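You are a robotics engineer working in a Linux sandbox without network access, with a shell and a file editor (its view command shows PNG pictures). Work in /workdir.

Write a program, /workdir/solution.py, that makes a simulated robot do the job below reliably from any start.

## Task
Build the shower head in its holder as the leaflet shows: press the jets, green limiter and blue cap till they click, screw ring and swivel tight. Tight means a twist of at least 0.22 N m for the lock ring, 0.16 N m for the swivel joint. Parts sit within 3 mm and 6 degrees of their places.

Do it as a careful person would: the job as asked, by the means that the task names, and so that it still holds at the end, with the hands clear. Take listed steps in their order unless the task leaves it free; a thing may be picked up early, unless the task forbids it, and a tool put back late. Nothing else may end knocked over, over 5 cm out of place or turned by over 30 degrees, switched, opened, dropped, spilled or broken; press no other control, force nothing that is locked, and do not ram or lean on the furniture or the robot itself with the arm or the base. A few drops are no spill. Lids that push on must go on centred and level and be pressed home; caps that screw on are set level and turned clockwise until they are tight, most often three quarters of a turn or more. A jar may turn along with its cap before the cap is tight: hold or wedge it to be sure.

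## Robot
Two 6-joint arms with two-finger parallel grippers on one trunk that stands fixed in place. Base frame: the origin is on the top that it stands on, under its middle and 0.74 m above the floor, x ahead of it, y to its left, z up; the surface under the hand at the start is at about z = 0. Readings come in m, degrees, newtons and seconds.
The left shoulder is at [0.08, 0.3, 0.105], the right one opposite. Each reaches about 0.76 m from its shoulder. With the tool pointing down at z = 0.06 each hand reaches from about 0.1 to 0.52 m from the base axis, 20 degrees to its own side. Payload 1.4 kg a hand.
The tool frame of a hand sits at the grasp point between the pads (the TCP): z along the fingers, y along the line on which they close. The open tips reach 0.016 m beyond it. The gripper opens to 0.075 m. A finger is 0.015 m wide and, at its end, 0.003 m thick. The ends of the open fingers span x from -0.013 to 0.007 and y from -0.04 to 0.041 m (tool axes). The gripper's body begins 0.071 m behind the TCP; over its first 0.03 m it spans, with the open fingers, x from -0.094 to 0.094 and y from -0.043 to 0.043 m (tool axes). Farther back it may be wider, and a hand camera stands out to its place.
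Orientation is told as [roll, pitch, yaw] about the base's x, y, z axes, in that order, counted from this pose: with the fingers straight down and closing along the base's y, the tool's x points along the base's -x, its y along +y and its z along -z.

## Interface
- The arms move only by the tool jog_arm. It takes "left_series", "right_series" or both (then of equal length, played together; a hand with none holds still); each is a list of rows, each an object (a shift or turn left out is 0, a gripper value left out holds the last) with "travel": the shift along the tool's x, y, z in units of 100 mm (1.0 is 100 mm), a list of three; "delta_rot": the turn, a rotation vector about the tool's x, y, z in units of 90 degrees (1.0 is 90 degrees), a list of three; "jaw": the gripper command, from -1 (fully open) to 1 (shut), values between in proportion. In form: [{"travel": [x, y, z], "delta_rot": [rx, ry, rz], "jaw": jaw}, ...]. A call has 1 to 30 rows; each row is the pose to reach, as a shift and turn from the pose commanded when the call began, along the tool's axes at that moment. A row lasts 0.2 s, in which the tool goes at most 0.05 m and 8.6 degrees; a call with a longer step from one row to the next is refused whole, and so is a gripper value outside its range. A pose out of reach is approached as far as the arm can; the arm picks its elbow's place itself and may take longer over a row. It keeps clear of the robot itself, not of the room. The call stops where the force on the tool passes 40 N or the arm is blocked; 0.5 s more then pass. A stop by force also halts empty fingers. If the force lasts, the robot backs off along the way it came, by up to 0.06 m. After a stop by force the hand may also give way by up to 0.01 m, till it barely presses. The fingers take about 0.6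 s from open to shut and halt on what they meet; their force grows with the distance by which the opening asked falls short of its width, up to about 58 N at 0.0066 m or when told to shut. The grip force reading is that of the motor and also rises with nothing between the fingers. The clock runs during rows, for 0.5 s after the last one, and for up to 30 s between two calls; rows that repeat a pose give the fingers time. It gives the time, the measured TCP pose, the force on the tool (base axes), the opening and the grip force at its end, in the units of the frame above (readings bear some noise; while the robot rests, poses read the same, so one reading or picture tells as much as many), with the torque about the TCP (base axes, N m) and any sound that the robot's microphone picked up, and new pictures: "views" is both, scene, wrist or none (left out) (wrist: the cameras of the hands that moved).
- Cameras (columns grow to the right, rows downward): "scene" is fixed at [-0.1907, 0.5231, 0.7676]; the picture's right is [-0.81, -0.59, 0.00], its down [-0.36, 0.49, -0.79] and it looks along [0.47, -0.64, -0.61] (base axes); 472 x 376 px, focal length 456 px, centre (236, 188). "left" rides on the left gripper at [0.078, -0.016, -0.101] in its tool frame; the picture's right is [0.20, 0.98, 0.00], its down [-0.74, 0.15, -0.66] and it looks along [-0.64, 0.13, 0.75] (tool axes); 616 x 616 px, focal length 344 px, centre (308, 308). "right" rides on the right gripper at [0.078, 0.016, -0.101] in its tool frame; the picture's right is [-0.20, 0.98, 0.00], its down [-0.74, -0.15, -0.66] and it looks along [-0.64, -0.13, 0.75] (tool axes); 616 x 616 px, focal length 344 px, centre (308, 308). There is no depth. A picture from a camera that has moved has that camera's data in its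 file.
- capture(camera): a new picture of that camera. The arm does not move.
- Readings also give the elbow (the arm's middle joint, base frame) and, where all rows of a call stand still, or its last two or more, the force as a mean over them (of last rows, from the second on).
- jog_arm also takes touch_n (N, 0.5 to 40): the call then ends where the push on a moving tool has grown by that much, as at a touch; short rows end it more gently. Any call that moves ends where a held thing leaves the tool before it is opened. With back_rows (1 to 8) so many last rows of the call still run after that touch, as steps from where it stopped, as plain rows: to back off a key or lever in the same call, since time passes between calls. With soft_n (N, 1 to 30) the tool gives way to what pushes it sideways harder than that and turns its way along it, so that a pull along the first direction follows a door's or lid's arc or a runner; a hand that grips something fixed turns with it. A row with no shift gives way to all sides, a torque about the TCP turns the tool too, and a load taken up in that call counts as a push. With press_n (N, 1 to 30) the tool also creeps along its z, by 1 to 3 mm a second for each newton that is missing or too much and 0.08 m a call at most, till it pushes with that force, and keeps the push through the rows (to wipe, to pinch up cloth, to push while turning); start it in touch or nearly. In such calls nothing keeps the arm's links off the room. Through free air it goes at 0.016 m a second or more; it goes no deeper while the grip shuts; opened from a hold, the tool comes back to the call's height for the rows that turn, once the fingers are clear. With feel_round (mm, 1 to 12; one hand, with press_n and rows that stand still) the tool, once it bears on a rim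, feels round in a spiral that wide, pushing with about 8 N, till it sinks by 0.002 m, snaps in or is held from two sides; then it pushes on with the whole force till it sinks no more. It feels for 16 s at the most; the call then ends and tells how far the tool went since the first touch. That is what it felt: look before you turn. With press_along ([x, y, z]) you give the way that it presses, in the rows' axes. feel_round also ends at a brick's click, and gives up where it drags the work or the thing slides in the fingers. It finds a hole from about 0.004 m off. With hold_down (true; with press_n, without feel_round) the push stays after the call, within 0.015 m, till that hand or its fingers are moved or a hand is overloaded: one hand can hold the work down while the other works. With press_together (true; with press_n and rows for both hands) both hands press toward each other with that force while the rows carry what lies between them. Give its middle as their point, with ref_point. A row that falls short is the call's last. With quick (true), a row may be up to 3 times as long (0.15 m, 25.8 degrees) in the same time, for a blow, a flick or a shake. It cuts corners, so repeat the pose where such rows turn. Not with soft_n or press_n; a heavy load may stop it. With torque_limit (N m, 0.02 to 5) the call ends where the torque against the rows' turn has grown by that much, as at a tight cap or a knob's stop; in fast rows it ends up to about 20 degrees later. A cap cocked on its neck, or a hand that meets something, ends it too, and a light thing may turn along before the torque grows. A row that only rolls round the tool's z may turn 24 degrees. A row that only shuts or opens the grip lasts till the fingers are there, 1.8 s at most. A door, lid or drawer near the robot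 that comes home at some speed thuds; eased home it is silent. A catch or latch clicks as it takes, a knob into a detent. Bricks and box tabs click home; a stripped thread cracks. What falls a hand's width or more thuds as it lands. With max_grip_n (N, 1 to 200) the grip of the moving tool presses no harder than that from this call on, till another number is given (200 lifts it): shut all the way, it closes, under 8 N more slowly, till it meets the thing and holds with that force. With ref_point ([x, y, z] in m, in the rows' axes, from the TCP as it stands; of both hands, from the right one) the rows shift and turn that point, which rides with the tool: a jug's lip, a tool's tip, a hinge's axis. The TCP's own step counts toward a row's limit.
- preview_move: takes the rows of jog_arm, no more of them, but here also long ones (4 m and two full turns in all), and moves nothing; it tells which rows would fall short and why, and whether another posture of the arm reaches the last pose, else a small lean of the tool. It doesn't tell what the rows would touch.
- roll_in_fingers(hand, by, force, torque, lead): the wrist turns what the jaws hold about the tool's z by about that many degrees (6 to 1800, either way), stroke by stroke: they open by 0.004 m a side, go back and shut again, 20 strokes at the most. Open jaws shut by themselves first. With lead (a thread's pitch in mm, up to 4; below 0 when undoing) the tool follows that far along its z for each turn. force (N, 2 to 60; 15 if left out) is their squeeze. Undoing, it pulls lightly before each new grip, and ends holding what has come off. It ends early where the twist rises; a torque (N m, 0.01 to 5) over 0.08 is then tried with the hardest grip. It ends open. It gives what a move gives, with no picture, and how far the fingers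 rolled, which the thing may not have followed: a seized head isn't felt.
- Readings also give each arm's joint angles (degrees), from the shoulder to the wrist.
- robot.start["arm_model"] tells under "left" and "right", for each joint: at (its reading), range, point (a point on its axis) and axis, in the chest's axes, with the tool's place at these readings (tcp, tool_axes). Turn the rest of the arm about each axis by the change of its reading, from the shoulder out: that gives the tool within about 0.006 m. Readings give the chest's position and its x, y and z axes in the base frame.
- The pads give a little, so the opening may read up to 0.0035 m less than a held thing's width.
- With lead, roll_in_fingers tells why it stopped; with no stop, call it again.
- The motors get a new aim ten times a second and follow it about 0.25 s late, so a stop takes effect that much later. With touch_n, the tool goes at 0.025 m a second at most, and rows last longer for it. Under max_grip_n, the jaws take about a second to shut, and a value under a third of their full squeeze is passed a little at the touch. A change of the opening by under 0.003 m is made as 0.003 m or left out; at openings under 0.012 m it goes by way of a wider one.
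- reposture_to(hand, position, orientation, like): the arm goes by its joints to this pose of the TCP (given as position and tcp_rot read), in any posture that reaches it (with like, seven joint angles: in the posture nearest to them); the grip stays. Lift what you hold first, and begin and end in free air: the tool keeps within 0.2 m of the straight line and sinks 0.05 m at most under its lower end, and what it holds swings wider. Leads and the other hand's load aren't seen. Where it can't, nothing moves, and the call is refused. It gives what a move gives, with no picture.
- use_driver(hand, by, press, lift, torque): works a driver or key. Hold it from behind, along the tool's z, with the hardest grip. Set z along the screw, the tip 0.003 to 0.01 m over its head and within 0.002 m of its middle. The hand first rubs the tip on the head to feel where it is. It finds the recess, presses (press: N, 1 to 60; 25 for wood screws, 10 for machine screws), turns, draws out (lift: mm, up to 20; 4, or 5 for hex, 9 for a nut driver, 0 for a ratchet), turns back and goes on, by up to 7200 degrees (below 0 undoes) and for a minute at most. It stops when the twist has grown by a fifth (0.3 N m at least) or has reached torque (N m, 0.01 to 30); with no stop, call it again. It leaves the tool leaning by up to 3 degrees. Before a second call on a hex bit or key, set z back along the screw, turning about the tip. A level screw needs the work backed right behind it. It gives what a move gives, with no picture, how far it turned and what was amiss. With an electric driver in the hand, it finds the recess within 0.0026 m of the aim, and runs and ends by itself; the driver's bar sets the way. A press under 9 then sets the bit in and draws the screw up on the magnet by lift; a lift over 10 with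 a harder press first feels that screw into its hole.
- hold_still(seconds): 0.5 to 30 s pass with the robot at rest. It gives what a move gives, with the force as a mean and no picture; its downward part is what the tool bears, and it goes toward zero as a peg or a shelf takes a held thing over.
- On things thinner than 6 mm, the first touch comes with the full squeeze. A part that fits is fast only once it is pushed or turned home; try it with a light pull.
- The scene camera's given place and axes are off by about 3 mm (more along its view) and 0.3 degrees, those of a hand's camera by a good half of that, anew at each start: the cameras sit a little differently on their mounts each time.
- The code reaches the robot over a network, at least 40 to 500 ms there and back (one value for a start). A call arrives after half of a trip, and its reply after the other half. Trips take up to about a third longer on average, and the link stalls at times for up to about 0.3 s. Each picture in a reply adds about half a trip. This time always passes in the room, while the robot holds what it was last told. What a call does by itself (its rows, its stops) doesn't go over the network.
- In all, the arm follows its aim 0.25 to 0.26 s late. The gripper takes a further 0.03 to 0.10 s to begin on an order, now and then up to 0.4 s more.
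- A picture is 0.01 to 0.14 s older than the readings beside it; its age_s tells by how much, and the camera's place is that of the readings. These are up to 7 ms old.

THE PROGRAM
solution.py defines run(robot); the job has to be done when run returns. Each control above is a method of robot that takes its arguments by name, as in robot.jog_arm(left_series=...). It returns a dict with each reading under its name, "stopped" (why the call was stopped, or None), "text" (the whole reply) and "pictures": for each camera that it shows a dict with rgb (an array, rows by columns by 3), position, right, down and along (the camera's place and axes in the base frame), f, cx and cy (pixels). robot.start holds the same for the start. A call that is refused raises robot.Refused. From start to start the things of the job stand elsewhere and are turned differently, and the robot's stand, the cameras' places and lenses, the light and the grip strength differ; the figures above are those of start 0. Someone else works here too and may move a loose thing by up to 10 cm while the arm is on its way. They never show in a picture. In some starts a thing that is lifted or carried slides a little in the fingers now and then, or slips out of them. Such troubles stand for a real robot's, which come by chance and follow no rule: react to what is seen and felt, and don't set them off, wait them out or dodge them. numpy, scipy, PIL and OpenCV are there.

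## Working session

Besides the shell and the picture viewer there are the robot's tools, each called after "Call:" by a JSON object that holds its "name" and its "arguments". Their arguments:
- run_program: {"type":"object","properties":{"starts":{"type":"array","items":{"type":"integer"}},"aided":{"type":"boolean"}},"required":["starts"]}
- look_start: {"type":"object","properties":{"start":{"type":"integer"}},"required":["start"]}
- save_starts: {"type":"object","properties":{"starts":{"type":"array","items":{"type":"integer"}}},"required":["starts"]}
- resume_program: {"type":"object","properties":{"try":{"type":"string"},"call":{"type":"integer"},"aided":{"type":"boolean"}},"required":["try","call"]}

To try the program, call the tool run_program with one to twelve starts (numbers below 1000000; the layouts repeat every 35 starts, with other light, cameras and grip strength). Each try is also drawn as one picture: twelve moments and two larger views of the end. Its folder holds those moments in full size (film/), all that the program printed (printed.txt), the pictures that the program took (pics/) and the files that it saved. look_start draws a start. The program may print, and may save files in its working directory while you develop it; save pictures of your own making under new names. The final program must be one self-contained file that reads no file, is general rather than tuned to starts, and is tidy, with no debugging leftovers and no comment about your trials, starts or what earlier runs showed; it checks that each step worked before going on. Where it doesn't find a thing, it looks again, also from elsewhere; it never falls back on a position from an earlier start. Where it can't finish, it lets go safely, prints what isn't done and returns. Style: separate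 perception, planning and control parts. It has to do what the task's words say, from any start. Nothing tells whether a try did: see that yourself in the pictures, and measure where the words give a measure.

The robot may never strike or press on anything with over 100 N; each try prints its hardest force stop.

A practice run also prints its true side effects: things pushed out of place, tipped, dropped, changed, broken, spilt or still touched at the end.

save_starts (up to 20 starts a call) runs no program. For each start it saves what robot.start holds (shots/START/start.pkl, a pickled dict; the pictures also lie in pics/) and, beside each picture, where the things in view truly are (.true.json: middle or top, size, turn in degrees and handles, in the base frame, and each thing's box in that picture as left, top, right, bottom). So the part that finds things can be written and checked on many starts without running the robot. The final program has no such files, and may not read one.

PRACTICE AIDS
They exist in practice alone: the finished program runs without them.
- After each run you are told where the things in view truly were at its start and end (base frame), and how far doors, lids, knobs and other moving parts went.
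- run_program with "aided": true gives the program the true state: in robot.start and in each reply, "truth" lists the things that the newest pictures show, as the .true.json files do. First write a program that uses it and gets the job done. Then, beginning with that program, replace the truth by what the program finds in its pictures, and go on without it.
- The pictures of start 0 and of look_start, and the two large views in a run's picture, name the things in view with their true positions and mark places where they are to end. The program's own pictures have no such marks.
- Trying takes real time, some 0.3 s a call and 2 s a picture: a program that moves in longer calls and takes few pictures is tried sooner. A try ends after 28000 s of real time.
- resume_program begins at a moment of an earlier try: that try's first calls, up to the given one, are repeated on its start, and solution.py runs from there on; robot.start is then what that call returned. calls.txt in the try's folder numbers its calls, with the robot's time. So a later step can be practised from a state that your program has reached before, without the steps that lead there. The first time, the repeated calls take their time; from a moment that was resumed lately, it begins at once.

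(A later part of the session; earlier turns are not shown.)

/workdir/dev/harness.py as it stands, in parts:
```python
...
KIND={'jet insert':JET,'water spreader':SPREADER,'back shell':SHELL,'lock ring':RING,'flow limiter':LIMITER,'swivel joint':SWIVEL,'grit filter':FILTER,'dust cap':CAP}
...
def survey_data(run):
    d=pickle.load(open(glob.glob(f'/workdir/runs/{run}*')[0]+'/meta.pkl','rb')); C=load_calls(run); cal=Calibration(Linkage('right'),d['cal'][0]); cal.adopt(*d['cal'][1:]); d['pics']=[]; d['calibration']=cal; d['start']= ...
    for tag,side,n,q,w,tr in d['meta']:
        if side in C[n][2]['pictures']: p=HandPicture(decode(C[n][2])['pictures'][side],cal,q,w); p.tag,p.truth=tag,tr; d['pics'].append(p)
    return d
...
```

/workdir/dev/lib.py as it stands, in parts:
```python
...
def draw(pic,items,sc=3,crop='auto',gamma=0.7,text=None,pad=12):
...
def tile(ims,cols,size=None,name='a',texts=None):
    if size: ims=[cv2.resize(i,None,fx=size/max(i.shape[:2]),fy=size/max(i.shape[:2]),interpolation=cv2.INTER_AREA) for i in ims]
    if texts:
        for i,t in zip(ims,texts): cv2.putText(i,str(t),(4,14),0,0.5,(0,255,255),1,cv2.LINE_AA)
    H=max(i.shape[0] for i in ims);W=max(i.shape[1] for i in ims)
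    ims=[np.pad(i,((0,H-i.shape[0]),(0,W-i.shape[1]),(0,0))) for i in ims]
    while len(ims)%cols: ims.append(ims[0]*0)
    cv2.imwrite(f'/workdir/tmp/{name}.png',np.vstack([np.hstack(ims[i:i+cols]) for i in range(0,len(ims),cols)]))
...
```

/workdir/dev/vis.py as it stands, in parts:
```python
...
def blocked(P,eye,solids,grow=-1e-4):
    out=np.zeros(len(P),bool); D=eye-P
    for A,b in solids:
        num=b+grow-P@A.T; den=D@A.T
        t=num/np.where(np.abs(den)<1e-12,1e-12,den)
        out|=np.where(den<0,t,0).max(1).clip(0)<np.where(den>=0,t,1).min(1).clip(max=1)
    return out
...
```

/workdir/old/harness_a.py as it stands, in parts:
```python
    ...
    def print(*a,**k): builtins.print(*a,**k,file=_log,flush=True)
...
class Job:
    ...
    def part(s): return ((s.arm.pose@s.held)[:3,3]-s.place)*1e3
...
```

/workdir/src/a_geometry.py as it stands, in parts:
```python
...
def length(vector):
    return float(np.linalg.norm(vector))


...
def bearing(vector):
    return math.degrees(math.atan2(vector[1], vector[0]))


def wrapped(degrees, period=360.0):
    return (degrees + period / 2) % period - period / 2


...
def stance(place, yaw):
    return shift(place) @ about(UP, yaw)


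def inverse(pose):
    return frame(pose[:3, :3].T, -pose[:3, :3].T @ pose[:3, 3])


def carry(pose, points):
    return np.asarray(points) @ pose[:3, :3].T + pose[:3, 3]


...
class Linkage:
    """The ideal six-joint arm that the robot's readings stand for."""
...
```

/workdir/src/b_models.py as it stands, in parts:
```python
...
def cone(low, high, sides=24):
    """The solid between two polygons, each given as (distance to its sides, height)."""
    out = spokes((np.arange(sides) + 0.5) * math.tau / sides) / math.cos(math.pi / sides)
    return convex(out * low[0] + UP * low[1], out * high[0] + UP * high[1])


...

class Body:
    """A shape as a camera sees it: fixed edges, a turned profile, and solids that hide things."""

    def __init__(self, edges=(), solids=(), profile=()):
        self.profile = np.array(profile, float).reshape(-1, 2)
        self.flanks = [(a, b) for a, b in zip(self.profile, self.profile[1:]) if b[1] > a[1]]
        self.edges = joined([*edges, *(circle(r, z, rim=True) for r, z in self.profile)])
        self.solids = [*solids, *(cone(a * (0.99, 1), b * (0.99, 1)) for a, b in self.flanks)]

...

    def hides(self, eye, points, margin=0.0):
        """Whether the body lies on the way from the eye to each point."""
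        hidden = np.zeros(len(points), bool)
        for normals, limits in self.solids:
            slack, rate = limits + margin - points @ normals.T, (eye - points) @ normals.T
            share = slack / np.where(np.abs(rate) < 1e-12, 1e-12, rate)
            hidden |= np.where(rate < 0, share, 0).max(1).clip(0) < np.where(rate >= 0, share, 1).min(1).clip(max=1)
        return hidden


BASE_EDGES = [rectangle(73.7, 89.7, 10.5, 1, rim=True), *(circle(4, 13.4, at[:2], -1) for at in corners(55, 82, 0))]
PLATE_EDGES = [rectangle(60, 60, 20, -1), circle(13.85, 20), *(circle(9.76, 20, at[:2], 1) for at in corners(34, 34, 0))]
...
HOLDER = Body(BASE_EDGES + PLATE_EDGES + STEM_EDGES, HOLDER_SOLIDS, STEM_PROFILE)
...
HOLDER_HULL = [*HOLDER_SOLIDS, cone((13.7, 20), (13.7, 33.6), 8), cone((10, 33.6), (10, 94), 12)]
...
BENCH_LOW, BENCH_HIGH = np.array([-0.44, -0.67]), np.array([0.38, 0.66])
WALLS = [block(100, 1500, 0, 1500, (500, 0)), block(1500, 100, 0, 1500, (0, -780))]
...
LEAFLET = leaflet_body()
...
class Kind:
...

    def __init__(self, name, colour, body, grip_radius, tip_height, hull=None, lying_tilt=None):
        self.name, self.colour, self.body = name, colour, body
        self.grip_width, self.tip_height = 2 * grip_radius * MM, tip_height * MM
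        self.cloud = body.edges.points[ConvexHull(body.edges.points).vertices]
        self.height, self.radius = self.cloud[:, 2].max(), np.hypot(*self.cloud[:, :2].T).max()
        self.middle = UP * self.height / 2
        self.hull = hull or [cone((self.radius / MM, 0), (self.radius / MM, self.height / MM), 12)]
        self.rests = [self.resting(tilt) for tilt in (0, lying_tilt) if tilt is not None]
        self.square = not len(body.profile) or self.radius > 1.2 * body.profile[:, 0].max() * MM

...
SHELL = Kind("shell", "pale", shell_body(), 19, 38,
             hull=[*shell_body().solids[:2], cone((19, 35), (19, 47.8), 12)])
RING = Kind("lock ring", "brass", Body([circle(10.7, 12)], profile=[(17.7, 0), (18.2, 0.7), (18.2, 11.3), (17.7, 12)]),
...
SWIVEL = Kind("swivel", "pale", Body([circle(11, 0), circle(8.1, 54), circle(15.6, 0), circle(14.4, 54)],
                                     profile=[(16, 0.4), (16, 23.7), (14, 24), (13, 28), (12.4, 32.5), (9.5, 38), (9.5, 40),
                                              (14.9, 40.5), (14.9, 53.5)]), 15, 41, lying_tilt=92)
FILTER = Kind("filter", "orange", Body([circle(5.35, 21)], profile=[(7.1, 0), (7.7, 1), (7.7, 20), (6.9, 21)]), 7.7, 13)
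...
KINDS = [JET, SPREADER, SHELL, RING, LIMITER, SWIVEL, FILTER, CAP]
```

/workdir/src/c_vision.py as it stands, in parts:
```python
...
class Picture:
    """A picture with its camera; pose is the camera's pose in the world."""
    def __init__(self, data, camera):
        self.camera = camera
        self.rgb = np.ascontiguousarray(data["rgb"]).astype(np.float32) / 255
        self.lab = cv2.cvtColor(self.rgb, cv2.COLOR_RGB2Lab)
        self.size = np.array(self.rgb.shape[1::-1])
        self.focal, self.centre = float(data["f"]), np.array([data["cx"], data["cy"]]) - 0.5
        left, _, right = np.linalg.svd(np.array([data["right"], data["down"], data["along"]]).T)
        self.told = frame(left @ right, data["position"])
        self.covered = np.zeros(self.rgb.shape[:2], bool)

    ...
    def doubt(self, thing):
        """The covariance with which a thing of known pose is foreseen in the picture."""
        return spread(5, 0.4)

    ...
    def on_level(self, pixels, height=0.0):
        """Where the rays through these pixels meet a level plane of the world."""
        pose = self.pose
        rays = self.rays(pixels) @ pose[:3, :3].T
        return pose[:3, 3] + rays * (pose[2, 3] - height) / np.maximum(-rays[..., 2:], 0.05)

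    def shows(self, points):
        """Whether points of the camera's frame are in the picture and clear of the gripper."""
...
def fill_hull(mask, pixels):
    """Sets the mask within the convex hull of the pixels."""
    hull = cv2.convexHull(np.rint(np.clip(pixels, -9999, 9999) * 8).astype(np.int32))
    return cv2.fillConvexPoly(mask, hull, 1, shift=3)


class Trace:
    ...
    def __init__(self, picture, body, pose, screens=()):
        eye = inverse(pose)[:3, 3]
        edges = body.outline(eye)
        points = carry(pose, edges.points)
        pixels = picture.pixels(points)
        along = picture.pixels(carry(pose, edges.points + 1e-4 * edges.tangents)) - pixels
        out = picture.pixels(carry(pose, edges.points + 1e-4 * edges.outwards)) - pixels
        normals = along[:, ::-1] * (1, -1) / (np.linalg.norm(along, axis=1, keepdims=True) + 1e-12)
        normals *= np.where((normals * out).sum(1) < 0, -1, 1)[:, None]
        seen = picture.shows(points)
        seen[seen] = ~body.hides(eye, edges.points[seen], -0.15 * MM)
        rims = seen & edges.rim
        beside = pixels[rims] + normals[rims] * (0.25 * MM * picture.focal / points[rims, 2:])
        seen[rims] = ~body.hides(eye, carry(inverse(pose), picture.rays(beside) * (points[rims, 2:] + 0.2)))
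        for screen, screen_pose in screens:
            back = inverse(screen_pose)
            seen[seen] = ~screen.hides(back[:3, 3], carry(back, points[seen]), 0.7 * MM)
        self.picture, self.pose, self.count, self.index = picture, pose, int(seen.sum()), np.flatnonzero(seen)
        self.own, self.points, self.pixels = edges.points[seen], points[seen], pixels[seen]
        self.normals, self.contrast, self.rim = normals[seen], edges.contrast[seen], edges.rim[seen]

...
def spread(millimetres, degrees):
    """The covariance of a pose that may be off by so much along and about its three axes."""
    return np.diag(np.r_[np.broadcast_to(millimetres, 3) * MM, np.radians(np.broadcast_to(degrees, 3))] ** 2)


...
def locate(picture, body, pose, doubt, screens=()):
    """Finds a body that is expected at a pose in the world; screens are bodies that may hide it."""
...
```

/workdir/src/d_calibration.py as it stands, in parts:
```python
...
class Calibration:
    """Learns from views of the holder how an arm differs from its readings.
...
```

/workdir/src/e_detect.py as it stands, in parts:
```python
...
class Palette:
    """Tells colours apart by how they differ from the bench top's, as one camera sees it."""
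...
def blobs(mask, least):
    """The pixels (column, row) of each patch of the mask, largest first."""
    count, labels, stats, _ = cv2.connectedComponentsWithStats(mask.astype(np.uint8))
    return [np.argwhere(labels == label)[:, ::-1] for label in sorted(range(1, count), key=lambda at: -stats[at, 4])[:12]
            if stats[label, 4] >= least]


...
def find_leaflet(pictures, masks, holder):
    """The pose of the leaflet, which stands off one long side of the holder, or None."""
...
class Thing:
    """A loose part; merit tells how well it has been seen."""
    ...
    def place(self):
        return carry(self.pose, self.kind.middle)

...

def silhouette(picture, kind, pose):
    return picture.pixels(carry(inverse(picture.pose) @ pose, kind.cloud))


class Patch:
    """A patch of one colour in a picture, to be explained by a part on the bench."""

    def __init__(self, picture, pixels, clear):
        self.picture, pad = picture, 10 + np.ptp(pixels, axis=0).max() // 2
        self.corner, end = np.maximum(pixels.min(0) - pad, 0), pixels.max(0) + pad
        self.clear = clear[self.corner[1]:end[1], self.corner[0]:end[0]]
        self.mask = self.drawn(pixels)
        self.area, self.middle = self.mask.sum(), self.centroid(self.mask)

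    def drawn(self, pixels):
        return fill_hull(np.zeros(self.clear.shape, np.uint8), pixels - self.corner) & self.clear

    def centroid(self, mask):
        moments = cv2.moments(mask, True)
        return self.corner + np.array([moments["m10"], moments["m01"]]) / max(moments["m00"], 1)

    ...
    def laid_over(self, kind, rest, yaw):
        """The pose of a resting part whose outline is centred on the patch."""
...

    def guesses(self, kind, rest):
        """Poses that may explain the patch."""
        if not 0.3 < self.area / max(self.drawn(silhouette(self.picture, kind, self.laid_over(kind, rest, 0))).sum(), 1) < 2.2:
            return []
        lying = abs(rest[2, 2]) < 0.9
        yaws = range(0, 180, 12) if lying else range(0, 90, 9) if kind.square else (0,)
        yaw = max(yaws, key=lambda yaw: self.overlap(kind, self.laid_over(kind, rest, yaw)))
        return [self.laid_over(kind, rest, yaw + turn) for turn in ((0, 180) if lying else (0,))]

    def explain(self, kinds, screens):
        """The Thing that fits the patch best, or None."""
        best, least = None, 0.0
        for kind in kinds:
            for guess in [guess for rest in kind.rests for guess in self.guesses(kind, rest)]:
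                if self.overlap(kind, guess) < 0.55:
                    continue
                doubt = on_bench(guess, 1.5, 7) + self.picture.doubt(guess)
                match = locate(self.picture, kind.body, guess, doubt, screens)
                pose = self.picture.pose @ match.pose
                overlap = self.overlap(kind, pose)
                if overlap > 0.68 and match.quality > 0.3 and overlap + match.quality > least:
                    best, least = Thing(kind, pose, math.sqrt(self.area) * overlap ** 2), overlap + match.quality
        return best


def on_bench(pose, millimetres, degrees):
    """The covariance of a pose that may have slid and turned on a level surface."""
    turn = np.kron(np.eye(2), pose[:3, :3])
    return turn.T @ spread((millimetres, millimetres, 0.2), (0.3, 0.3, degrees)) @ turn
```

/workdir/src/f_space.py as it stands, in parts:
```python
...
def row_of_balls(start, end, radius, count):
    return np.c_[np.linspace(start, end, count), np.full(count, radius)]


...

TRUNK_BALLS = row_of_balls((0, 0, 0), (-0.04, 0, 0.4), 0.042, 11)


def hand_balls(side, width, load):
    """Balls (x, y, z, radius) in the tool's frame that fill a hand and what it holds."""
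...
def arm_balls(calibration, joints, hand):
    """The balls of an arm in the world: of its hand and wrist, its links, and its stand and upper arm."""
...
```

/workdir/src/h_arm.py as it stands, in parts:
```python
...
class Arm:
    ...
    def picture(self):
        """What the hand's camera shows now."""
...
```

```bash
cd /workdir; export OMP_NUM_THREADS=1; cat > src/e_scene.py <<'E'
class Scene:
    """What is known of the bench: the holder with what is built on it, the leaflet, and the loose parts."""

    def __init__(self):
        self.holder = self.leaflet = None
        self.loose, self.built, self.palettes = [], [], {}
        self.leaflet_doubt = spread((12, 12, 0.1), (0.1, 0.1, 2))

    def masks(self, picture):
        if picture.camera not in self.palettes:
            self.palettes[picture.camera] = Palette(picture)
        if picture.masks is None:
            picture.masks = self.palettes[picture.camera].masks(picture)
        return picture.masks

    def screens(self):
        """The bodies that may hide something, with their poses."""
        return [(HOLDER, self.holder), (LEAFLET, self.leaflet), *((part.kind.body, part.pose) for part in self.built)]

    def fixtures(self):
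        """The solids of everything that isn't loose, with their poses."""
        return [(HOLDER_HULL + WALLS, self.holder), (LEAFLET.solids, self.leaflet),
                *((part.kind.hull, part.pose) for part in self.built)]

    def over_bench(self, points, margin=0.0):
        flat = carry(inverse(self.holder), points)[..., :2]
        return ((flat > BENCH_LOW + margin) & (flat < BENCH_HIGH - margin)).all(-1)

    def clear_view(self, picture, balls, held):
        """The mask of the pixels that look at the bench past the fixtures, the robot and what it holds."""
        columns, rows = picture.size // 4
        spots = picture.on_level(np.stack(np.meshgrid(range(columns), range(rows)), -1).reshape(-1, 2) * 4 + 1.5)
        eye, clear = picture.pose[:3, 3], self.over_bench(spots) & (spots[:, 2] < MM)
        for solids, pose in self.fixtures() + [(thing.kind.hull, thing.pose) for thing in held]:
            back = inverse(pose)
            clear[clear] = ~blocked(solids, carry(back, eye), carry(back, spots[clear]), 4 * MM)
        rays, offsets = spots[clear] - eye, balls[:, :3] - eye
        along = (rays / np.linalg.norm(rays, axis=1, keepdims=True)) @ offsets.T
        clear[clear] = ((offsets ** 2).sum(1) - along.clip(0) ** 2 > (balls[:, 3] + 6 * MM) ** 2).all(1)
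        clear = cv2.resize(clear.reshape(rows, columns).astype(np.uint8), picture.size, interpolation=cv2.INTER_NEAREST)
        return clear & ~picture.covered

    def refine_leaflet(self, picture):
        match = locate(picture, LEAFLET, self.leaflet, self.leaflet_doubt + picture.doubt(self.leaflet))
        if match.quality > 0.45 and match.count > 40:
            information = np.linalg.inv(np.eye(6) + match.information @ picture.doubt(self.leaflet)) @ match.information
            seen = picture.pose @ match.pose
            self.leaflet = stance(seen[:3, 3] * (1, 1, 0), bearing(seen[:, 0]))
            self.leaflet_doubt = np.linalg.inv(np.linalg.inv(self.leaflet_doubt) + information)

    def update(self, picture, balls, held=()):
        """Forgets the parts whose places the picture shows bare, and notes the parts that it shows."""
        masks, clear = self.masks(picture), self.clear_view(picture, balls, held)
        for thing in self.loose[:]:
            if self.share(picture, thing, "bench", clear) > 0.75:
                self.loose.remove(thing)
        for colour in dict.fromkeys(kind.colour for kind in KINDS):
            mask = masks[colour] & clear
            if colour == "pale":
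                mask = cv2.morphologyEx(mask, cv2.MORPH_OPEN, np.ones((3, 3), np.uint8))
            for pixels in blobs(mask, 60 if colour == "pale" else 20):
                thing = Patch(picture, pixels, clear).explain([k for k in KINDS if k.colour == colour], self.screens())
                if thing:
                    self.note(thing)

    def share(self, picture, thing, colour, clear):
        """The share of a thing's outline that has this colour; nothing if too little of it is in view."""
        if carry(inverse(picture.pose), thing.place)[2] < 0.03:
            return 0.0
        outline = silhouette(picture, thing.kind, thing.pose)
        inside = (fill_hull(np.zeros(clear.shape, np.uint8), outline) & clear) > 0
        if inside.sum() < max(0.4 * cv2.contourArea(cv2.convexHull(outline.astype(np.float32))), 25):
            return 0.0
        return self.masks(picture)[colour][inside].mean()

    def note(self, thing):
        rivals = [other for other in self.loose if other.kind.colour == thing.kind.colour
                  and length(other.place - thing.place) < 1.5 * max(min(other.kind.radius, thing.kind.radius), 0.014)]
        if all(thing.merit > 0.8 * other.merit for other in rivals):
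            self.loose = [other for other in self.loose if other not in rivals] + [thing]
E
python - <<'E'
s=open('src/b_models.py').read()
a=s.index('    def hides('); b=s.index('BASE_EDGES')
s=s[:a].rstrip()+'\n\n\n'+s[b:]
s=s.replace('''class Body:''','''def blocked(solids, eye, points, margin=0.0):
    """Whether one of the solids lies on the way from the eye to each point."""
    hidden = np.zeros(len(points), bool)
    for normals, limits in solids:
        slack, rate = limits + margin - points @ normals.T, (eye - points) @ normals.T
        share = slack / np.where(np.abs(rate) < 1e-12, 1e-12, rate)
        hidden |= np.where(rate < 0, share, 0).max(1).clip(0) < np.where(rate >= 0, share, 1).min(1).clip(max=1)
    return hidden


class Body:''')
open('src/b_models.py','w').write(s)
s=open('src/c_vision.py').read()
s=s.replace("body.hides(eye,","blocked(body.solids, eye,").replace("screen.hides(back","blocked(screen.solids, back")
s=s.replace("        self.camera = camera\n","        self.camera, self.masks = camera, None\n")
open('src/c_vision.py','w').write(s)
s=open('src/f_space.py').read()
s=s.replace('''TRUNK_BALLS = row_of_balls((0, 0, 0), (-0.04, 0, 0.4), 0.042, 11)
''','''STAND_BALLS = np.vstack([row_of_balls((0, 0, 0), (-40, 0, 400), 42, 11), [(0, 0, 10, 58)],
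                         *(row_of_balls((x, y - 90, 0), (x, y + 90, 0), 16, 8) for x in (38, 82) for y in (-300, 300))]) * MM
''').replace("]])\n\n\nSTAND","]])\nSTAND")
open('src/f_space.py','w').write(s)
E
cat > tmp/t.py <<'E'
exec(open('/workdir/dev/harness.py').read())
ims=[]
for s in map(int,sys.argv[1:]):
    d=survey_data(f'026_start{s}'); S=Scene(); S.holder=d['H']; P=d['pics']; cal=d['calibration']; t0=time.time()
    sc=Picture(d['start']['pictures']['scene'],'scene'); S.masks(P[5])
    S.leaflet=find_leaflet(P[:5],[S.masks(p) for p in P[:5]],S.holder); L=[t for t in d['truth'] if t['name']=='leaflet'][0]; e0=(S.leaflet[:2,3]-L['centre'][:2])*1e3
    for p in P[:10]: S.refine_leaflet(p)
    print('==',s,'leaflet',e0,(S.leaflet[:2,3]-L['centre'][:2])*1e3,round(wrapped(bearing(S.leaflet[:,0])-L['yaw']-90),1))
    lc=Calibration(Linkage('left'),d['left'][0]); lb=np.vstack([STAND_BALLS,*arm_balls(lc,d['left'][1],hand_balls('left',OPEN,None))]); line_=[]; seen={}
    note=S.note
    def spy(t):
        T=min((u for u in d['truth'] if u['name'] in KIND),key=lambda u:length(t.place[:2]-u['centre'][:2])); e=length(t.place[:2]-T['centre'][:2])*1e3
        ye=wrapped(bearing(t.pose[:,2])-T['yaw']) if t.kind is SWIVEL else wrapped(bearing(t.pose[:,0])-T['yaw'],90) if t.kind is SHELL else 0
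        bad=KIND[T['name']] is not t.kind or e>15 or abs(ye)>10 or (t.kind is SWIVEL and t.upright)
        seen.setdefault(id(T),[]).append(e)
        if bad: print('  BAD',k,t.kind.name,t.place*1e3,T['name'],round(e),round(ye),t.upright,round(t.merit))
        note(t)
    S.note=spy
    for k,p in enumerate(P):
        S.update(p,np.vstack([lb,*arm_balls(cal,p.joints,hand_balls('right',OPEN,None))[1:]])); line_.append(len(S.loose))
    print(line_,f'{time.time()-t0:.1f}s',' '.join(f"{KIND[T['name']].name[:3]}:{len(seen.get(id(T),[]))}/{max(seen.get(id(T),[0])):.0f}" for T in d['truth'] if T['name'] in KIND))
E
python tmp/t.py 35 36 38 40 43 44 > tmp/o1 2>&1 & python tmp/t.py 46 53 57 60 65 69 > tmp/o2 2>&1; wait; cat tmp/o1 tmp/o2
```

```text
== 35 leaflet [-6. -3.] [-0.25  0.73] -0.3
  BAD 2 swivel [211.49  -7.85  16.56] water spreader 13 114 False 41
  BAD 15 spreader [ 681.27 -845.69    7.64] lock ring 437 0 True 9
[4, 4, 8, 10, 10, 10, 10, 10, 10, 11, 11, 11, 11, 11, 11, 12, 12] 6.4s spr:5/13 she:6/3 fil:6/7 jet:3/6 jet:4/4 jet:3/2 loc:10/437 lim:6/4 swi:4/5 cap:7/11 jet:1/1
== 36 leaflet [1. 2.] [-0.78  0.22] -0.1
[0, 3, 8, 9, 9, 9, 9, 9, 9, 9, 9, 11, 11, 11, 11, 11, 11] 8.8s spr:11/8 she:6/2 fil:1/2 jet:2/2 jet:11/9 jet:7/3 jet:5/7 loc:5/2 swi:3/1 cap:8/7 lim:5/3
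== 38 leaflet [-2.  1.] [-0.92 -0.02] -0.5
[1, 2, 5, 8, 8, 9, 10, 10, 10, 10, 10, 10, 10, 10, 10, 10, 10] 8.2s spr:7/6 she:6/7 fil:6/4 jet:3/3 jet:4/5 jet:3/7 jet:6/4 loc:0/0 lim:6/4 swi:7/6 cap:10/4
== 40 leaflet [-8.  0.] [-9.57 -1.17] 1.0
  BAD 4 jet [408.31 201.25   9.63] jet insert 21 0 True 5
  BAD 4 spreader [388.02 119.12   5.52] water spreader 15 0 True 28
  BAD 6 swivel [390.32  99.44  15.76] water spreader 28 -137 False 37
[0, 2, 5, 7, 8, 10, 11, 11, 11, 11, 11, 11, 11, 11, 11, 11, 13] 6.8s spr:8/28 she:5/10 fil:8/13 jet:4/21 jet:7/6 jet:4/4 jet:3/6 lim:4/2 swi:1/1 cap:4/4 loc:1/2
== 43 leaflet [8.23 3.08] [12.68 -1.7 ] 0.1
  BAD 2 cap [559.34 140.59   7.17] dust cap 16 0 True 11
  BAD 3 swivel [322.78 181.39  15.52] water spreader 29 114 False 12
  BAD 5 swivel [301.94 205.67  16.09] water spreader 26 34 False 10
  BAD 11 swivel [203.17 116.69  15.32] back shell 55 92 False 52
  BAD 16 swivel [ 236.31 -207.5    15.32] swivel joint 5 176 False 32
[0, 0, 4, 6, 8, 10, 12, 12, 13, 13, 13, 14, 14, 14, 14, 14, 14] 7.7s spr:9/29 she:7/55 fil:10/6 jet:3/4 jet:8/2 jet:3/3 jet:6/3 loc:10/7 lim:2/1 swi:3/5 cap:8/16
== 44 leaflet [-10.  -3.] [-1.24 -0.17] 0.5
  BAD 2 swivel [ 367.39 -385.23   14.98] swivel joint 1 -173 False 22
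  BAD 9 swivel [189.83  34.48  15.31] water spreader 31 32 False 22
[1, 3, 6, 10, 10, 10, 10, 10, 11, 12, 12, 12, 12, 12, 12, 12, 12] 8.2s spr:6/31 she:7/2 fil:10/8 jet:4/2 jet:8/9 jet:4/2 jet:10/5 loc:9/12 lim:3/2 swi:4/2 cap:7/8
== 46 leaflet [-6.  1.] [-2.25 -1.31] -0.7
  BAD 2 swivel [344.86 128.75  13.36] water spreader 32 -61 False 18
  BAD 2 swivel [537.32 141.41  12.23] swivel joint 10 -15 False 11
  BAD 3 swivel [524.94 129.97  18.02] swivel joint 7 133 False 15
  BAD 5 swivel [530.07 136.09  16.04] swivel joint 2 -11 False 34
  BAD 12 swivel [534.65 140.74  15.96] swivel joint 8 -33 False 29
[0, 2, 9, 10, 10, 12, 12, 12, 12, 12, 12, 12, 12, 12, 12, 12] 7.4s spr:5/32 she:4/15 fil:4/3 jet:6/3 jet:4/3 jet:6/3 jet:8/4 loc:10/6 lim:8/4 swi:7/14 cap:6/4
== 53 leaflet [-1.  5.] [-0.01  0.05] -0.3
[2, 4, 9, 9, 9, 9, 10, 10, 10, 10, 10, 10, 10, 10, 10, 10, 11] 6.6s spr:6/5 she:3/2 fil:5/3 jet:6/4 jet:10/5 jet:5/3 loc:4/2 lim:5/1 swi:1/2 cap:5/4 jet:6/2
== 57 leaflet [2. 6.] [-0.54 -0.05] -0.5
  BAD 5 swivel [ 213.22 -569.53   14.92] swivel joint 2 -168 False 18
[3, 5, 8, 10, 10, 10, 10, 10, 11, 11, 11, 11, 11, 11, 11, 11] 8.0s spr:4/5 she:8/8 fil:6/6 jet:1/1 jet:3/1 jet:6/3 jet:4/2 loc:3/4 lim:9/5 swi:5/6 cap:6/10
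== 60 leaflet [-5.77 -3.39] [-0.11 -1.36] 0.0
[1, 5, 8, 11, 11, 11, 11, 11, 11, 11, 11, 11, 11, 11, 11, 11, 11] 7.2s spr:4/3 she:5/10 jet:11/12 jet:7/6 jet:5/4 jet:2/3 lim:4/7 cap:3/5 loc:9/6 swi:6/5 fil:7/4
== 65 leaflet [4. 7.] [-0.87  0.59] 0.0
  BAD 2 swivel [469.62 -69.82  14.19] swivel joint 4 -52 False 19
  BAD 3 swivel [465.81 -71.4   14.61] swivel joint 2 -57 False 15
  BAD 4 swivel [470.13 -66.15  19.46] swivel joint 8 -51 False 25
  BAD 5 swivel [468.74 -72.32  15.04] swivel joint 2 -92 False 28
  BAD 6 swivel [476.59 -75.87  16.26] swivel joint 10 92 False 21
  BAD 7 swivel [469.11 -73.2   14.29] swivel joint 2 -89 False 18
  BAD 8 swivel [466.17 -72.5   15.54] swivel joint 1 -88 False 45
  BAD 9 swivel [467.1  -69.42  15.82] swivel joint 4 -87 False 58
  BAD 10 swivel [466.34 -68.62  14.89] swivel joint 4 118 False 24
  BAD 11 swivel [468.94 -71.22  16.36] swivel joint 3 -79 False 49
  BAD 12 swivel [467.6  -73.31  15.16] swivel joint 1 -88 False 38
  BAD 16 swivel [466.7  -74.27  15.55] swivel joint 1 -89 False 65
[0, 1, 6, 8, 9, 9, 9, 9, 10, 10, 10, 10, 10, 10, 10, 10, 10] 9.1s spr:9/6 she:6/9 fil:0/0 jet:4/5 jet:7/5 jet:10/2 jet:2/1 loc:1/1 lim:5/3 swi:12/10 cap:3/5
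== 69 leaflet [-3.  6.] [-10.06   0.89] 0.1
  BAD 3 shell [658.55  86.05  25.89] back shell 28 0 True 20
  BAD 3 lock ring [716.38 -32.75   6.48] lock ring 19 0 True 4
  BAD 4 shell [694.25 108.01  19.34] back shell 17 -20 True 26
  BAD 9 shell [710.44 116.88  22.76] back shell 34 0 True 70
[0, 0, 6, 10, 10, 10, 10, 10, 10, 10, 10, 10, 10, 10, 10, 10] 9.1s spr:3/11 she:5/34 fil:4/8 jet:8/13 jet:6/8 jet:6/11 jet:9/9 loc:10/19 lim:7/13 swi:0/0 cap:3/9
```

```bash
cd /workdir; export OMP_NUM_THREADS=1; cat > tmp/t.py <<'E'
exec(open('/workdir/dev/harness.py').read())
ims=[]
for s,ks,name in ((69,(5,6,15),'swivel joint'),(46,(3,5,12),'swivel joint'),(43,(2,16),'swivel joint'),(44,(2,),'swivel joint'),(57,(5,),'swivel joint'),(65,(5,16),'swivel joint'),(69,(5,9),'back shell'),(40,(2,5),'swivel joint')):
    d=survey_data(f'026_start{s}'); S=Scene(); S.holder=d['H']; P=d['pics']; cal=d['calibration']; S.masks(P[5]); L=[t for t in d['truth'] if t['name']=='leaflet'][0]; S.leaflet=stance((*L['centre'][:2],0),L['yaw']+90)
    T=[t for t in d['truth'] if t['name']==name][0]; print(s,T['yaw'],T['tilt'])
    for k in ks:
        p=P[k]; S.loose=[]; B=np.vstack([STAND_BALLS,*arm_balls(cal,p.joints,hand_balls('right',OPEN,None))[1:]]); S.update(p,B); c=carry(inverse(p.pose),np.array(T['centre'])); u=p.pixels(c); r=344*(.05 if 'sw' in name else .11)/length(c)
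        crop=np.clip((u[0]-r,u[1]-r,u[0]+r,u[1]+r),0,616); sc=190/2/r
        if crop[2]-crop[0]<5 or crop[3]-crop[1]<5: continue
        it=[(t.kind.body,inverse(p.pose)@t.pose) for t in S.loose if length(t.place-T['centre'])<.06]
        a=draw(p,it,sc=sc,crop=crop,text=f'{s}/{k}'); cl=S.clear_view(p,B,()); p.rgb=np.dstack([p.masks['pale']*cl,p.masks['pale'],cl*.5]).astype(np.float32); ims+=[a,draw(p,[],sc=sc,crop=crop)]
tile(ims,8)
E
python tmp/t.py
```

```text
69 -165.0 92
46 136.0 92
43 148.0 92
44 111.0 92
57 -15.0 92
65 -10.0 93
69 -90.0 0
40 36.0 92
```

View /workdir/tmp/a.png

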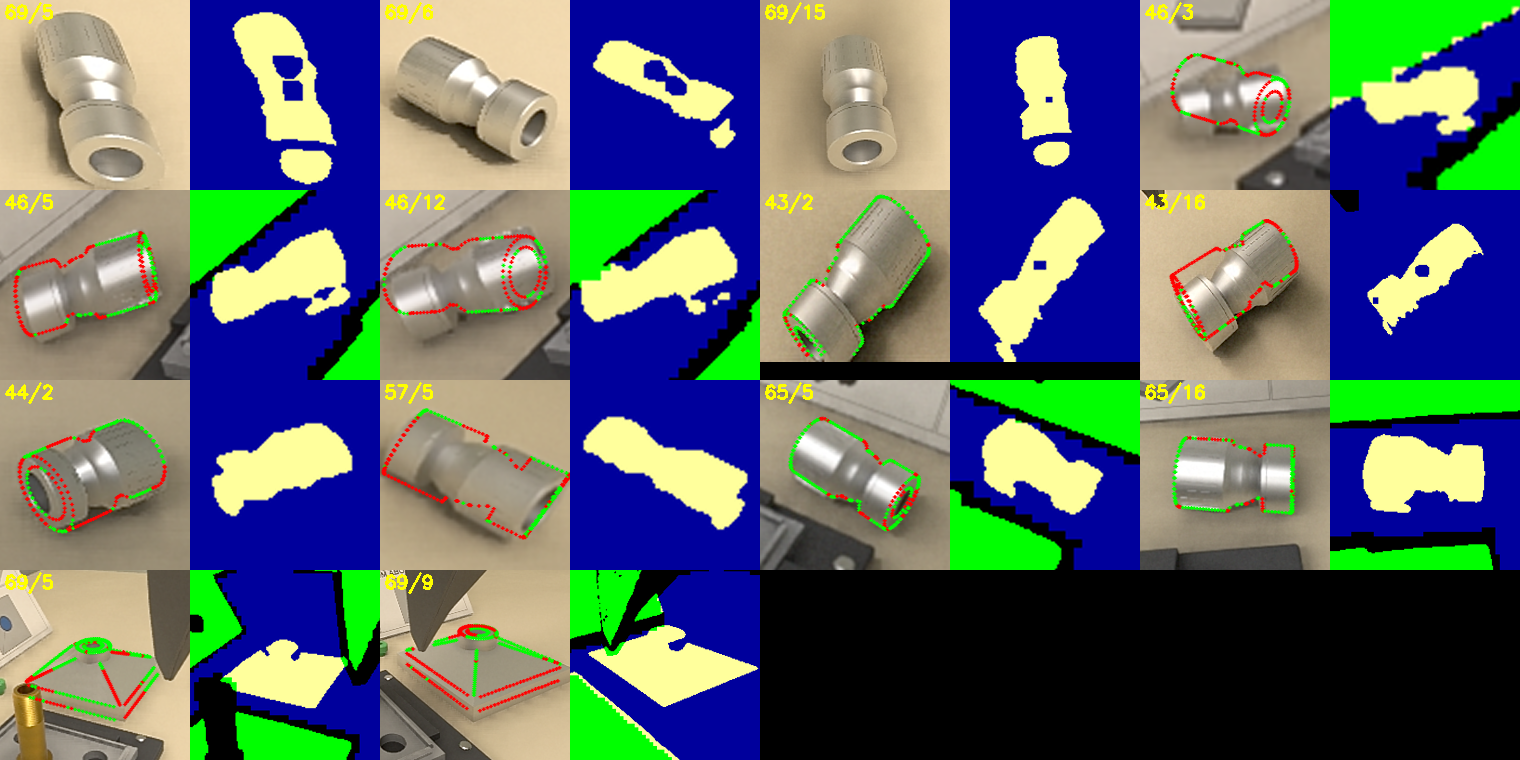

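```bash
cd /workdir; export OMP_NUM_THREADS=1; python - <<'E'
s=open('src/e_detect.py').read()
s=s.replace('''def silhouette(picture, kind, pose):
    return picture.pixels(carry(inverse(picture.pose) @ pose, kind.cloud))
''','''def silhouette(picture, kind, pose):
    """The pixels around a part's own colour. The lower faces of chrome parts mirror the bench."""
    points = carry(pose, kind.body.edges.points if kind.chrome else kind.cloud)
    if kind.chrome:
        points = points[points[:, 2] > points[:, 2].min() + 0.31 * np.ptp(points[:, 2])]
    return picture.pixels(carry(inverse(picture.pose), points))
''')
a=s.index('    def guesses('); b=s.index('def on_bench')
s=s[:a]+'''    def guesses(self, kind, rest):
        """Poses that may explain the patch."""
        expected = self.drawn(silhouette(self.picture, kind, self.laid_over(kind, rest, 0))).sum()
        if not 0.3 * expected < self.area < 2.2 * expected:
            return []
        lying = abs(rest[2, 2]) < 0.9
        yaws = range(0, 180, 10) if lying else range(0, 90, 9) if kind.square else (0,)
        yaw = max(yaws, key=lambda yaw: self.overlap(kind, self.laid_over(kind, rest, yaw)))
        turns = (0, 180, -14, 166, 14, 194) if lying else (0, -9, 9) if kind.square else (0,)
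        return [self.laid_over(kind, rest, yaw + turn) for turn in turns]

    def explain(self, kinds, screens):
        """The Thing that fits the patch best, or None."""
        best, highest = None, 0.0
        for kind, guess in [(kind, pose) for kind in kinds for rest in kind.rests for pose in self.guesses(kind, rest)]:
            if self.overlap(kind, guess) < 0.5:
                continue
            match = locate(self.picture, kind.body, guess, on_bench(guess, 2, 7) + self.picture.doubt(guess), screens)
            pose = self.picture.pose @ match.pose
            overlap = self.overlap(kind, pose)
            score = overlap + 2 * match.quality
            if overlap > (0.6 if kind.chrome else 0.68) and match.quality > 0.3 and score > highest:
                best, highest = Thing(kind, pose, math.sqrt(self.area) * self.whole * overlap * match.quality), score
        return best


'''+s[b:]
s=s.replace('''        self.area, self.middle = self.mask.sum(), self.centroid(self.mask)
''','''        self.area, self.middle = self.mask.sum(), self.centroid(self.mask)
        around = cv2.dilate(self.mask, np.ones((7, 7), np.uint8)) > self.mask
        self.whole = self.clear[around].mean() ** 3
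''')
open('src/e_detect.py','w').write(s)
s=open('src/b_models.py').read()
s=s.replace('''hull=None, lying_tilt=None):
        self.name, self.colour, self.body = name, colour, body''','''hull=None, lying_tilt=None, chrome=False):
        self.name, self.colour, self.body, self.chrome = name, colour, body, chrome''')
s=s.replace("cone((19, 35), (19, 47.8), 12)])","cone((19, 35), (19, 47.8), 12)], chrome=True)").replace("15, 41, lying_tilt=92)","15, 41, lying_tilt=92, chrome=True)")
open('src/b_models.py','w').write(s)
s=open('src/e_scene.py').read()
s=s.replace('''                mask = cv2.morphologyEx(mask, cv2.MORPH_OPEN, np.ones((3, 3), np.uint8))
''','''                mask = cv2.morphologyEx(mask, cv2.MORPH_OPEN, np.ones((3, 3), np.uint8))
                mask = cv2.morphologyEx(mask, cv2.MORPH_CLOSE, np.ones((5, 5), np.uint8))
''')
s=s.replace('''length(other.place - thing.place) < 1.5 * max(min(other.kind.radius, thing.kind.radius), 0.014)]''','''length(other.place - thing.place) < max(0.8 * (other.kind.radius + thing.kind.radius), 0.024)]''')
open('src/e_scene.py','w').write(s)
E
cat > dev/det_test.py <<'E'
exec(open('/workdir/dev/harness.py').read())
ims=[]
for s in map(int,sys.argv[2:]):
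    d=survey_data(f'026_start{s}'); S=Scene(); S.holder=d['H']; P=d['pics']; cal=d['calibration']; t0=time.time()
    S.masks(P[5])
    S.leaflet=find_leaflet(P[:5],[S.masks(p) for p in P[:5]],S.holder); L=[t for t in d['truth'] if t['name']=='leaflet'][0]; e0=(S.leaflet[:2,3]-L['centre'][:2])*1e3
    for p in P[5:10]: S.refine_leaflet(p)
    print('==',s,'leaflet',e0,(S.leaflet[:2,3]-L['centre'][:2])*1e3,round(wrapped(bearing(S.leaflet[:,0])-L['yaw']-90),1))
    lc=Calibration(Linkage('left'),d['left'][0]); lb=np.vstack([STAND_BALLS,*arm_balls(lc,d['left'][1],hand_balls('left',OPEN,None))]); line_=[]; seen={}; sw=[]
    note=S.note
    def judge(t):
        T=min((u for u in d['truth'] if u['name'] in KIND),key=lambda u:length(t.place[:2]-u['centre'][:2])); e=length(t.place[:2]-T['centre'][:2])*1e3
        ye=wrapped(bearing(t.pose[:,0])-T['yaw'],90) if t.kind is SHELL else 0
        return T,e,ye,KIND[T['name']] is not t.kind or e>15 or abs(ye)>10 or (t.kind is SWIVEL)==t.upright
    def spy(t):
        T,e,ye,bad=judge(t)
        if bad: print('  BAD',k,t.kind.name,t.place*1e3,T['name'],round(e),round(ye),t.upright,round(t.merit))
        else: seen.setdefault(id(T),[]).append(e)
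        if t.kind is SWIVEL and not bad: sw.append((round(bearing(t.pose[:,2])),round(t.merit)))
        note(t)
    S.note=spy
    for k,p in enumerate(P):
        S.update(p,np.vstack([lb,*arm_balls(cal,p.joints,hand_balls('right',OPEN,None))[1:]])); line_.append(len(S.loose))
    print(line_,f'{time.time()-t0:.1f}s',' '.join(f"{KIND[T['name']].name[:3]}:{len(seen.get(id(T),[]))}/{max(seen.get(id(T),[0])):.0f}" for T in d['truth'] if T['name'] in KIND))
    print('  swivel',sw,'final bad',[t.kind.name for t in S.loose if judge(t)[3]])
E
python dev/det_test.py x 35 36 38 40 43 44 > tmp/o1 2>&1 & python dev/det_test.py x 46 53 57 60 65 69 > tmp/o2 2>&1; wait; cat tmp/o1 tmp/o2
```

```text
== 35 leaflet [-6. -3.] [0.03 0.66] -0.3
  BAD 2 swivel [213.21  -9.32  16.79] water spreader 15 0 False 15
  BAD 15 spreader [ 681.39 -845.63    7.62] lock ring 437 0 True 0
[4, 4, 8, 10, 10, 10, 10, 10, 10, 11, 11, 11, 11, 11, 11, 12, 12] 10.2s spr:4/4 she:9/15 fil:6/7 jet:3/6 jet:4/4 jet:3/2 loc:9/8 lim:6/4 swi:4/5 cap:7/11 jet:1/1
  swivel [(-4, 20), (-4, 31), (-4, 21), (-3, 25)] final bad ['spreader']
== 36 leaflet [1. 2.] [-0.67  0.41] -0.1
[0, 3, 8, 9, 9, 9, 9, 9, 9, 9, 9, 11, 11, 11, 11, 11, 11] 11.1s spr:11/8 she:8/3 fil:1/2 jet:2/2 jet:11/9 jet:7/3 jet:5/7 loc:5/2 swi:5/2 cap:8/7 lim:5/3
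  swivel [(126, 20), (-47, 21), (-52, 17), (-37, 17), (-48, 22)] final bad []
== 38 leaflet [-2.  1.] [-0.73 -0.26] -0.4
  BAD 0 swivel [ 378.74 -370.92   15.68] back shell 51 0 False 13
  BAD 8 swivel [ 397.25 -278.13   15.78] back shell 54 0 False 24
  BAD 12 swivel [408.14 111.92  15.1 ] water spreader 34 0 False 25
[2, 2, 5, 8, 8, 9, 10, 10, 10, 10, 10, 10, 10, 10, 10, 10, 10] 9.2s spr:7/6 she:6/2 fil:6/3 jet:3/3 jet:4/5 jet:3/7 jet:6/4 loc:0/0 lim:6/4 swi:8/6 cap:10/4
  swivel [(56, 26), (52, 20), (53, 25), (-109, 5), (52, 49), (52, 34), (53, 38), (52, 43)] final bad []
== 40 leaflet [-8.  0.] [-0.62  0.29] 0.5
  BAD 4 jet [408.37 201.27   9.6 ] jet insert 21 0 True 4
  BAD 6 swivel [390.3   99.65  15.86] water spreader 28 0 False 16
  BAD 12 swivel [399.85  91.38  15.3 ] water spreader 34 0 False 23
[0, 2, 5, 7, 8, 9, 9, 9, 9, 9, 9, 9, 9, 9, 9, 9, 11] 8.3s spr:7/15 she:5/2 fil:8/13 jet:3/6 jet:7/6 jet:4/4 jet:3/6 lim:4/2 swi:1/0 cap:4/4 loc:1/2
  swivel [(36, 42)] final bad []
== 43 leaflet [8.23 3.08] [ 0.31 -0.82] -0.1
  BAD 2 cap [559.39 140.65   7.14] dust cap 16 0 True 13
  BAD 3 swivel [322.44 186.06  16.15] water spreader 25 0 False 3
  BAD 5 swivel [339.96 188.44  16.4 ] water spreader 25 0 False 1
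  BAD 10 swivel [195.71  96.25  15.09] back shell 52 0 False 2
  BAD 11 swivel [204.62 113.97  15.54] back shell 57 0 False 25
[0, 0, 4, 6, 7, 8, 10, 10, 11, 11, 11, 11, 11, 11, 11, 11, 11] 10.1s spr:7/4 she:7/2 fil:10/6 jet:3/4 jet:8/2 jet:3/3 jet:6/3 loc:10/7 lim:2/1 swi:4/3 cap:7/8
  swivel [(149, 30), (-29, 14), (149, 38), (151, 24)] final bad []
== 44 leaflet [-10.  -3.] [-0.76 -0.26] 0.5
  BAD 3 jet [369.55 275.06   9.45] jet insert 17 0 True 1
[1, 3, 6, 11, 11, 11, 11, 11, 11, 11, 11, 11, 11, 11, 11, 11, 11] 10.5s spr:6/4 she:7/2 fil:10/7 jet:4/2 jet:8/9 jet:4/1 jet:10/5 loc:9/11 lim:3/2 swi:5/2 cap:7/8
  swivel [(111, 38), (112, 21), (111, 22), (111, 31), (111, 33)] final bad []
== 46 leaflet [-6.  1.] [ 0.38 -0.3 ] -0.3
  BAD 2 swivel [353.55 132.52  22.09] water spreader 27 0 False 9
  BAD 3 swivel [515.91 120.48  11.38] swivel joint 20 0 False 3
[0, 2, 9, 9, 9, 11, 11, 11, 11, 11, 11, 11, 11, 11, 11, 11] 11.8s spr:4/6 she:6/4 fil:4/3 jet:6/3 jet:4/3 jet:6/3 jet:8/4 loc:10/6 lim:8/4 swi:11/13 cap:6/4
  swivel [(-53, 3), (130, 4), (134, 19), (134, 35), (132, 42), (135, 6), (135, 3), (133, 1), (133, 20), (-58, 7), (135, 34)] final bad []
== 53 leaflet [-1.  5.] [-0.04 -0.25] -0.2
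[2, 4, 9, 9, 9, 9, 10, 10, 10, 10, 10, 10, 10, 10, 10, 10, 11] 11.0s spr:6/5 she:6/6 fil:5/3 jet:6/3 jet:10/5 jet:5/3 loc:4/2 lim:5/1 swi:1/2 cap:5/4 jet:6/2
  swivel [(-60, 38)] final bad []
== 57 leaflet [2. 6.] [-0.47  0.01] -0.5
  BAD 8 swivel [ 374.76 -409.68   15.7 ] back shell 48 0 False 23
[3, 5, 8, 10, 10, 10, 10, 10, 11, 11, 11, 11, 11, 11, 11, 11] 7.6s spr:4/5 she:7/2 fil:6/5 jet:1/1 jet:3/1 jet:6/3 jet:4/2 loc:3/4 lim:9/5 swi:6/5 cap:6/10
  swivel [(-16, 18), (-15, 21), (-15, 19), (1, 12), (-10, 16), (-13, 23)] final bad []
== 60 leaflet [-5.77 -3.39] [-0.2  -0.58] -0.1
[1, 5, 8, 11, 11, 11, 11, 11, 11, 11, 11, 11, 11, 11, 11, 11, 11] 8.7s spr:4/3 she:8/9 jet:11/12 jet:7/6 jet:5/4 jet:2/3 lim:4/7 cap:3/5 loc:9/6 swi:8/6 fil:7/4
  swivel [(1, 12), (-11, 9), (-6, 16), (-5, 21), (-5, 20), (-6, 23), (-6, 22), (-6, 20)] final bad []
== 65 leaflet [4. 7.] [-0.84  0.5 ] 0.0
[0, 1, 6, 8, 9, 9, 9, 9, 10, 10, 10, 10, 10, 10, 10, 10, 10] 10.6s spr:9/6 she:6/2 fil:0/0 jet:4/5 jet:7/5 jet:10/2 jet:2/1 loc:1/1 lim:5/3 swi:12/5 cap:3/5
  swivel [(-100, 2), (-99, 3), (125, 1), (-101, 14), (-99, 4), (-101, 30), (-99, 46), (-100, 4), (-101, 31), (-100, 30), (-100, 23), (-100, 48)] final bad []
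== 69 leaflet [-3.  6.] [-0.7   0.42] -0.2
  BAD 1 swivel [ 497.94 -126.97   16.33] swivel joint 15 0 False 15
  BAD 2 swivel [637.59 112.52  18.71] back shell 51 0 False 0
  BAD 3 shell [654.49  83.15  27.36] back shell 32 -12 True 2
  BAD 3 lock ring [716.44 -32.73   6.45] lock ring 19 0 True 1
  BAD 9 shell [703.17 110.11  26.86] back shell 24 0 True 24
  BAD 11 swivel [229.86  85.49  15.16] water spreader 10 0 False 20
[0, 1, 8, 11, 11, 11, 11, 11, 11, 11, 11, 11, 11, 11, 11, 11] 12.1s spr:3/11 she:5/7 fil:4/8 jet:8/13 jet:6/8 jet:6/11 jet:9/9 loc:9/12 lim:7/12 swi:6/12 cap:3/9
  swivel [(-2, 12), (-166, 25), (-166, 31), (-173, 10), (-165, 16), (-164, 23)] final bad ['shell']
```

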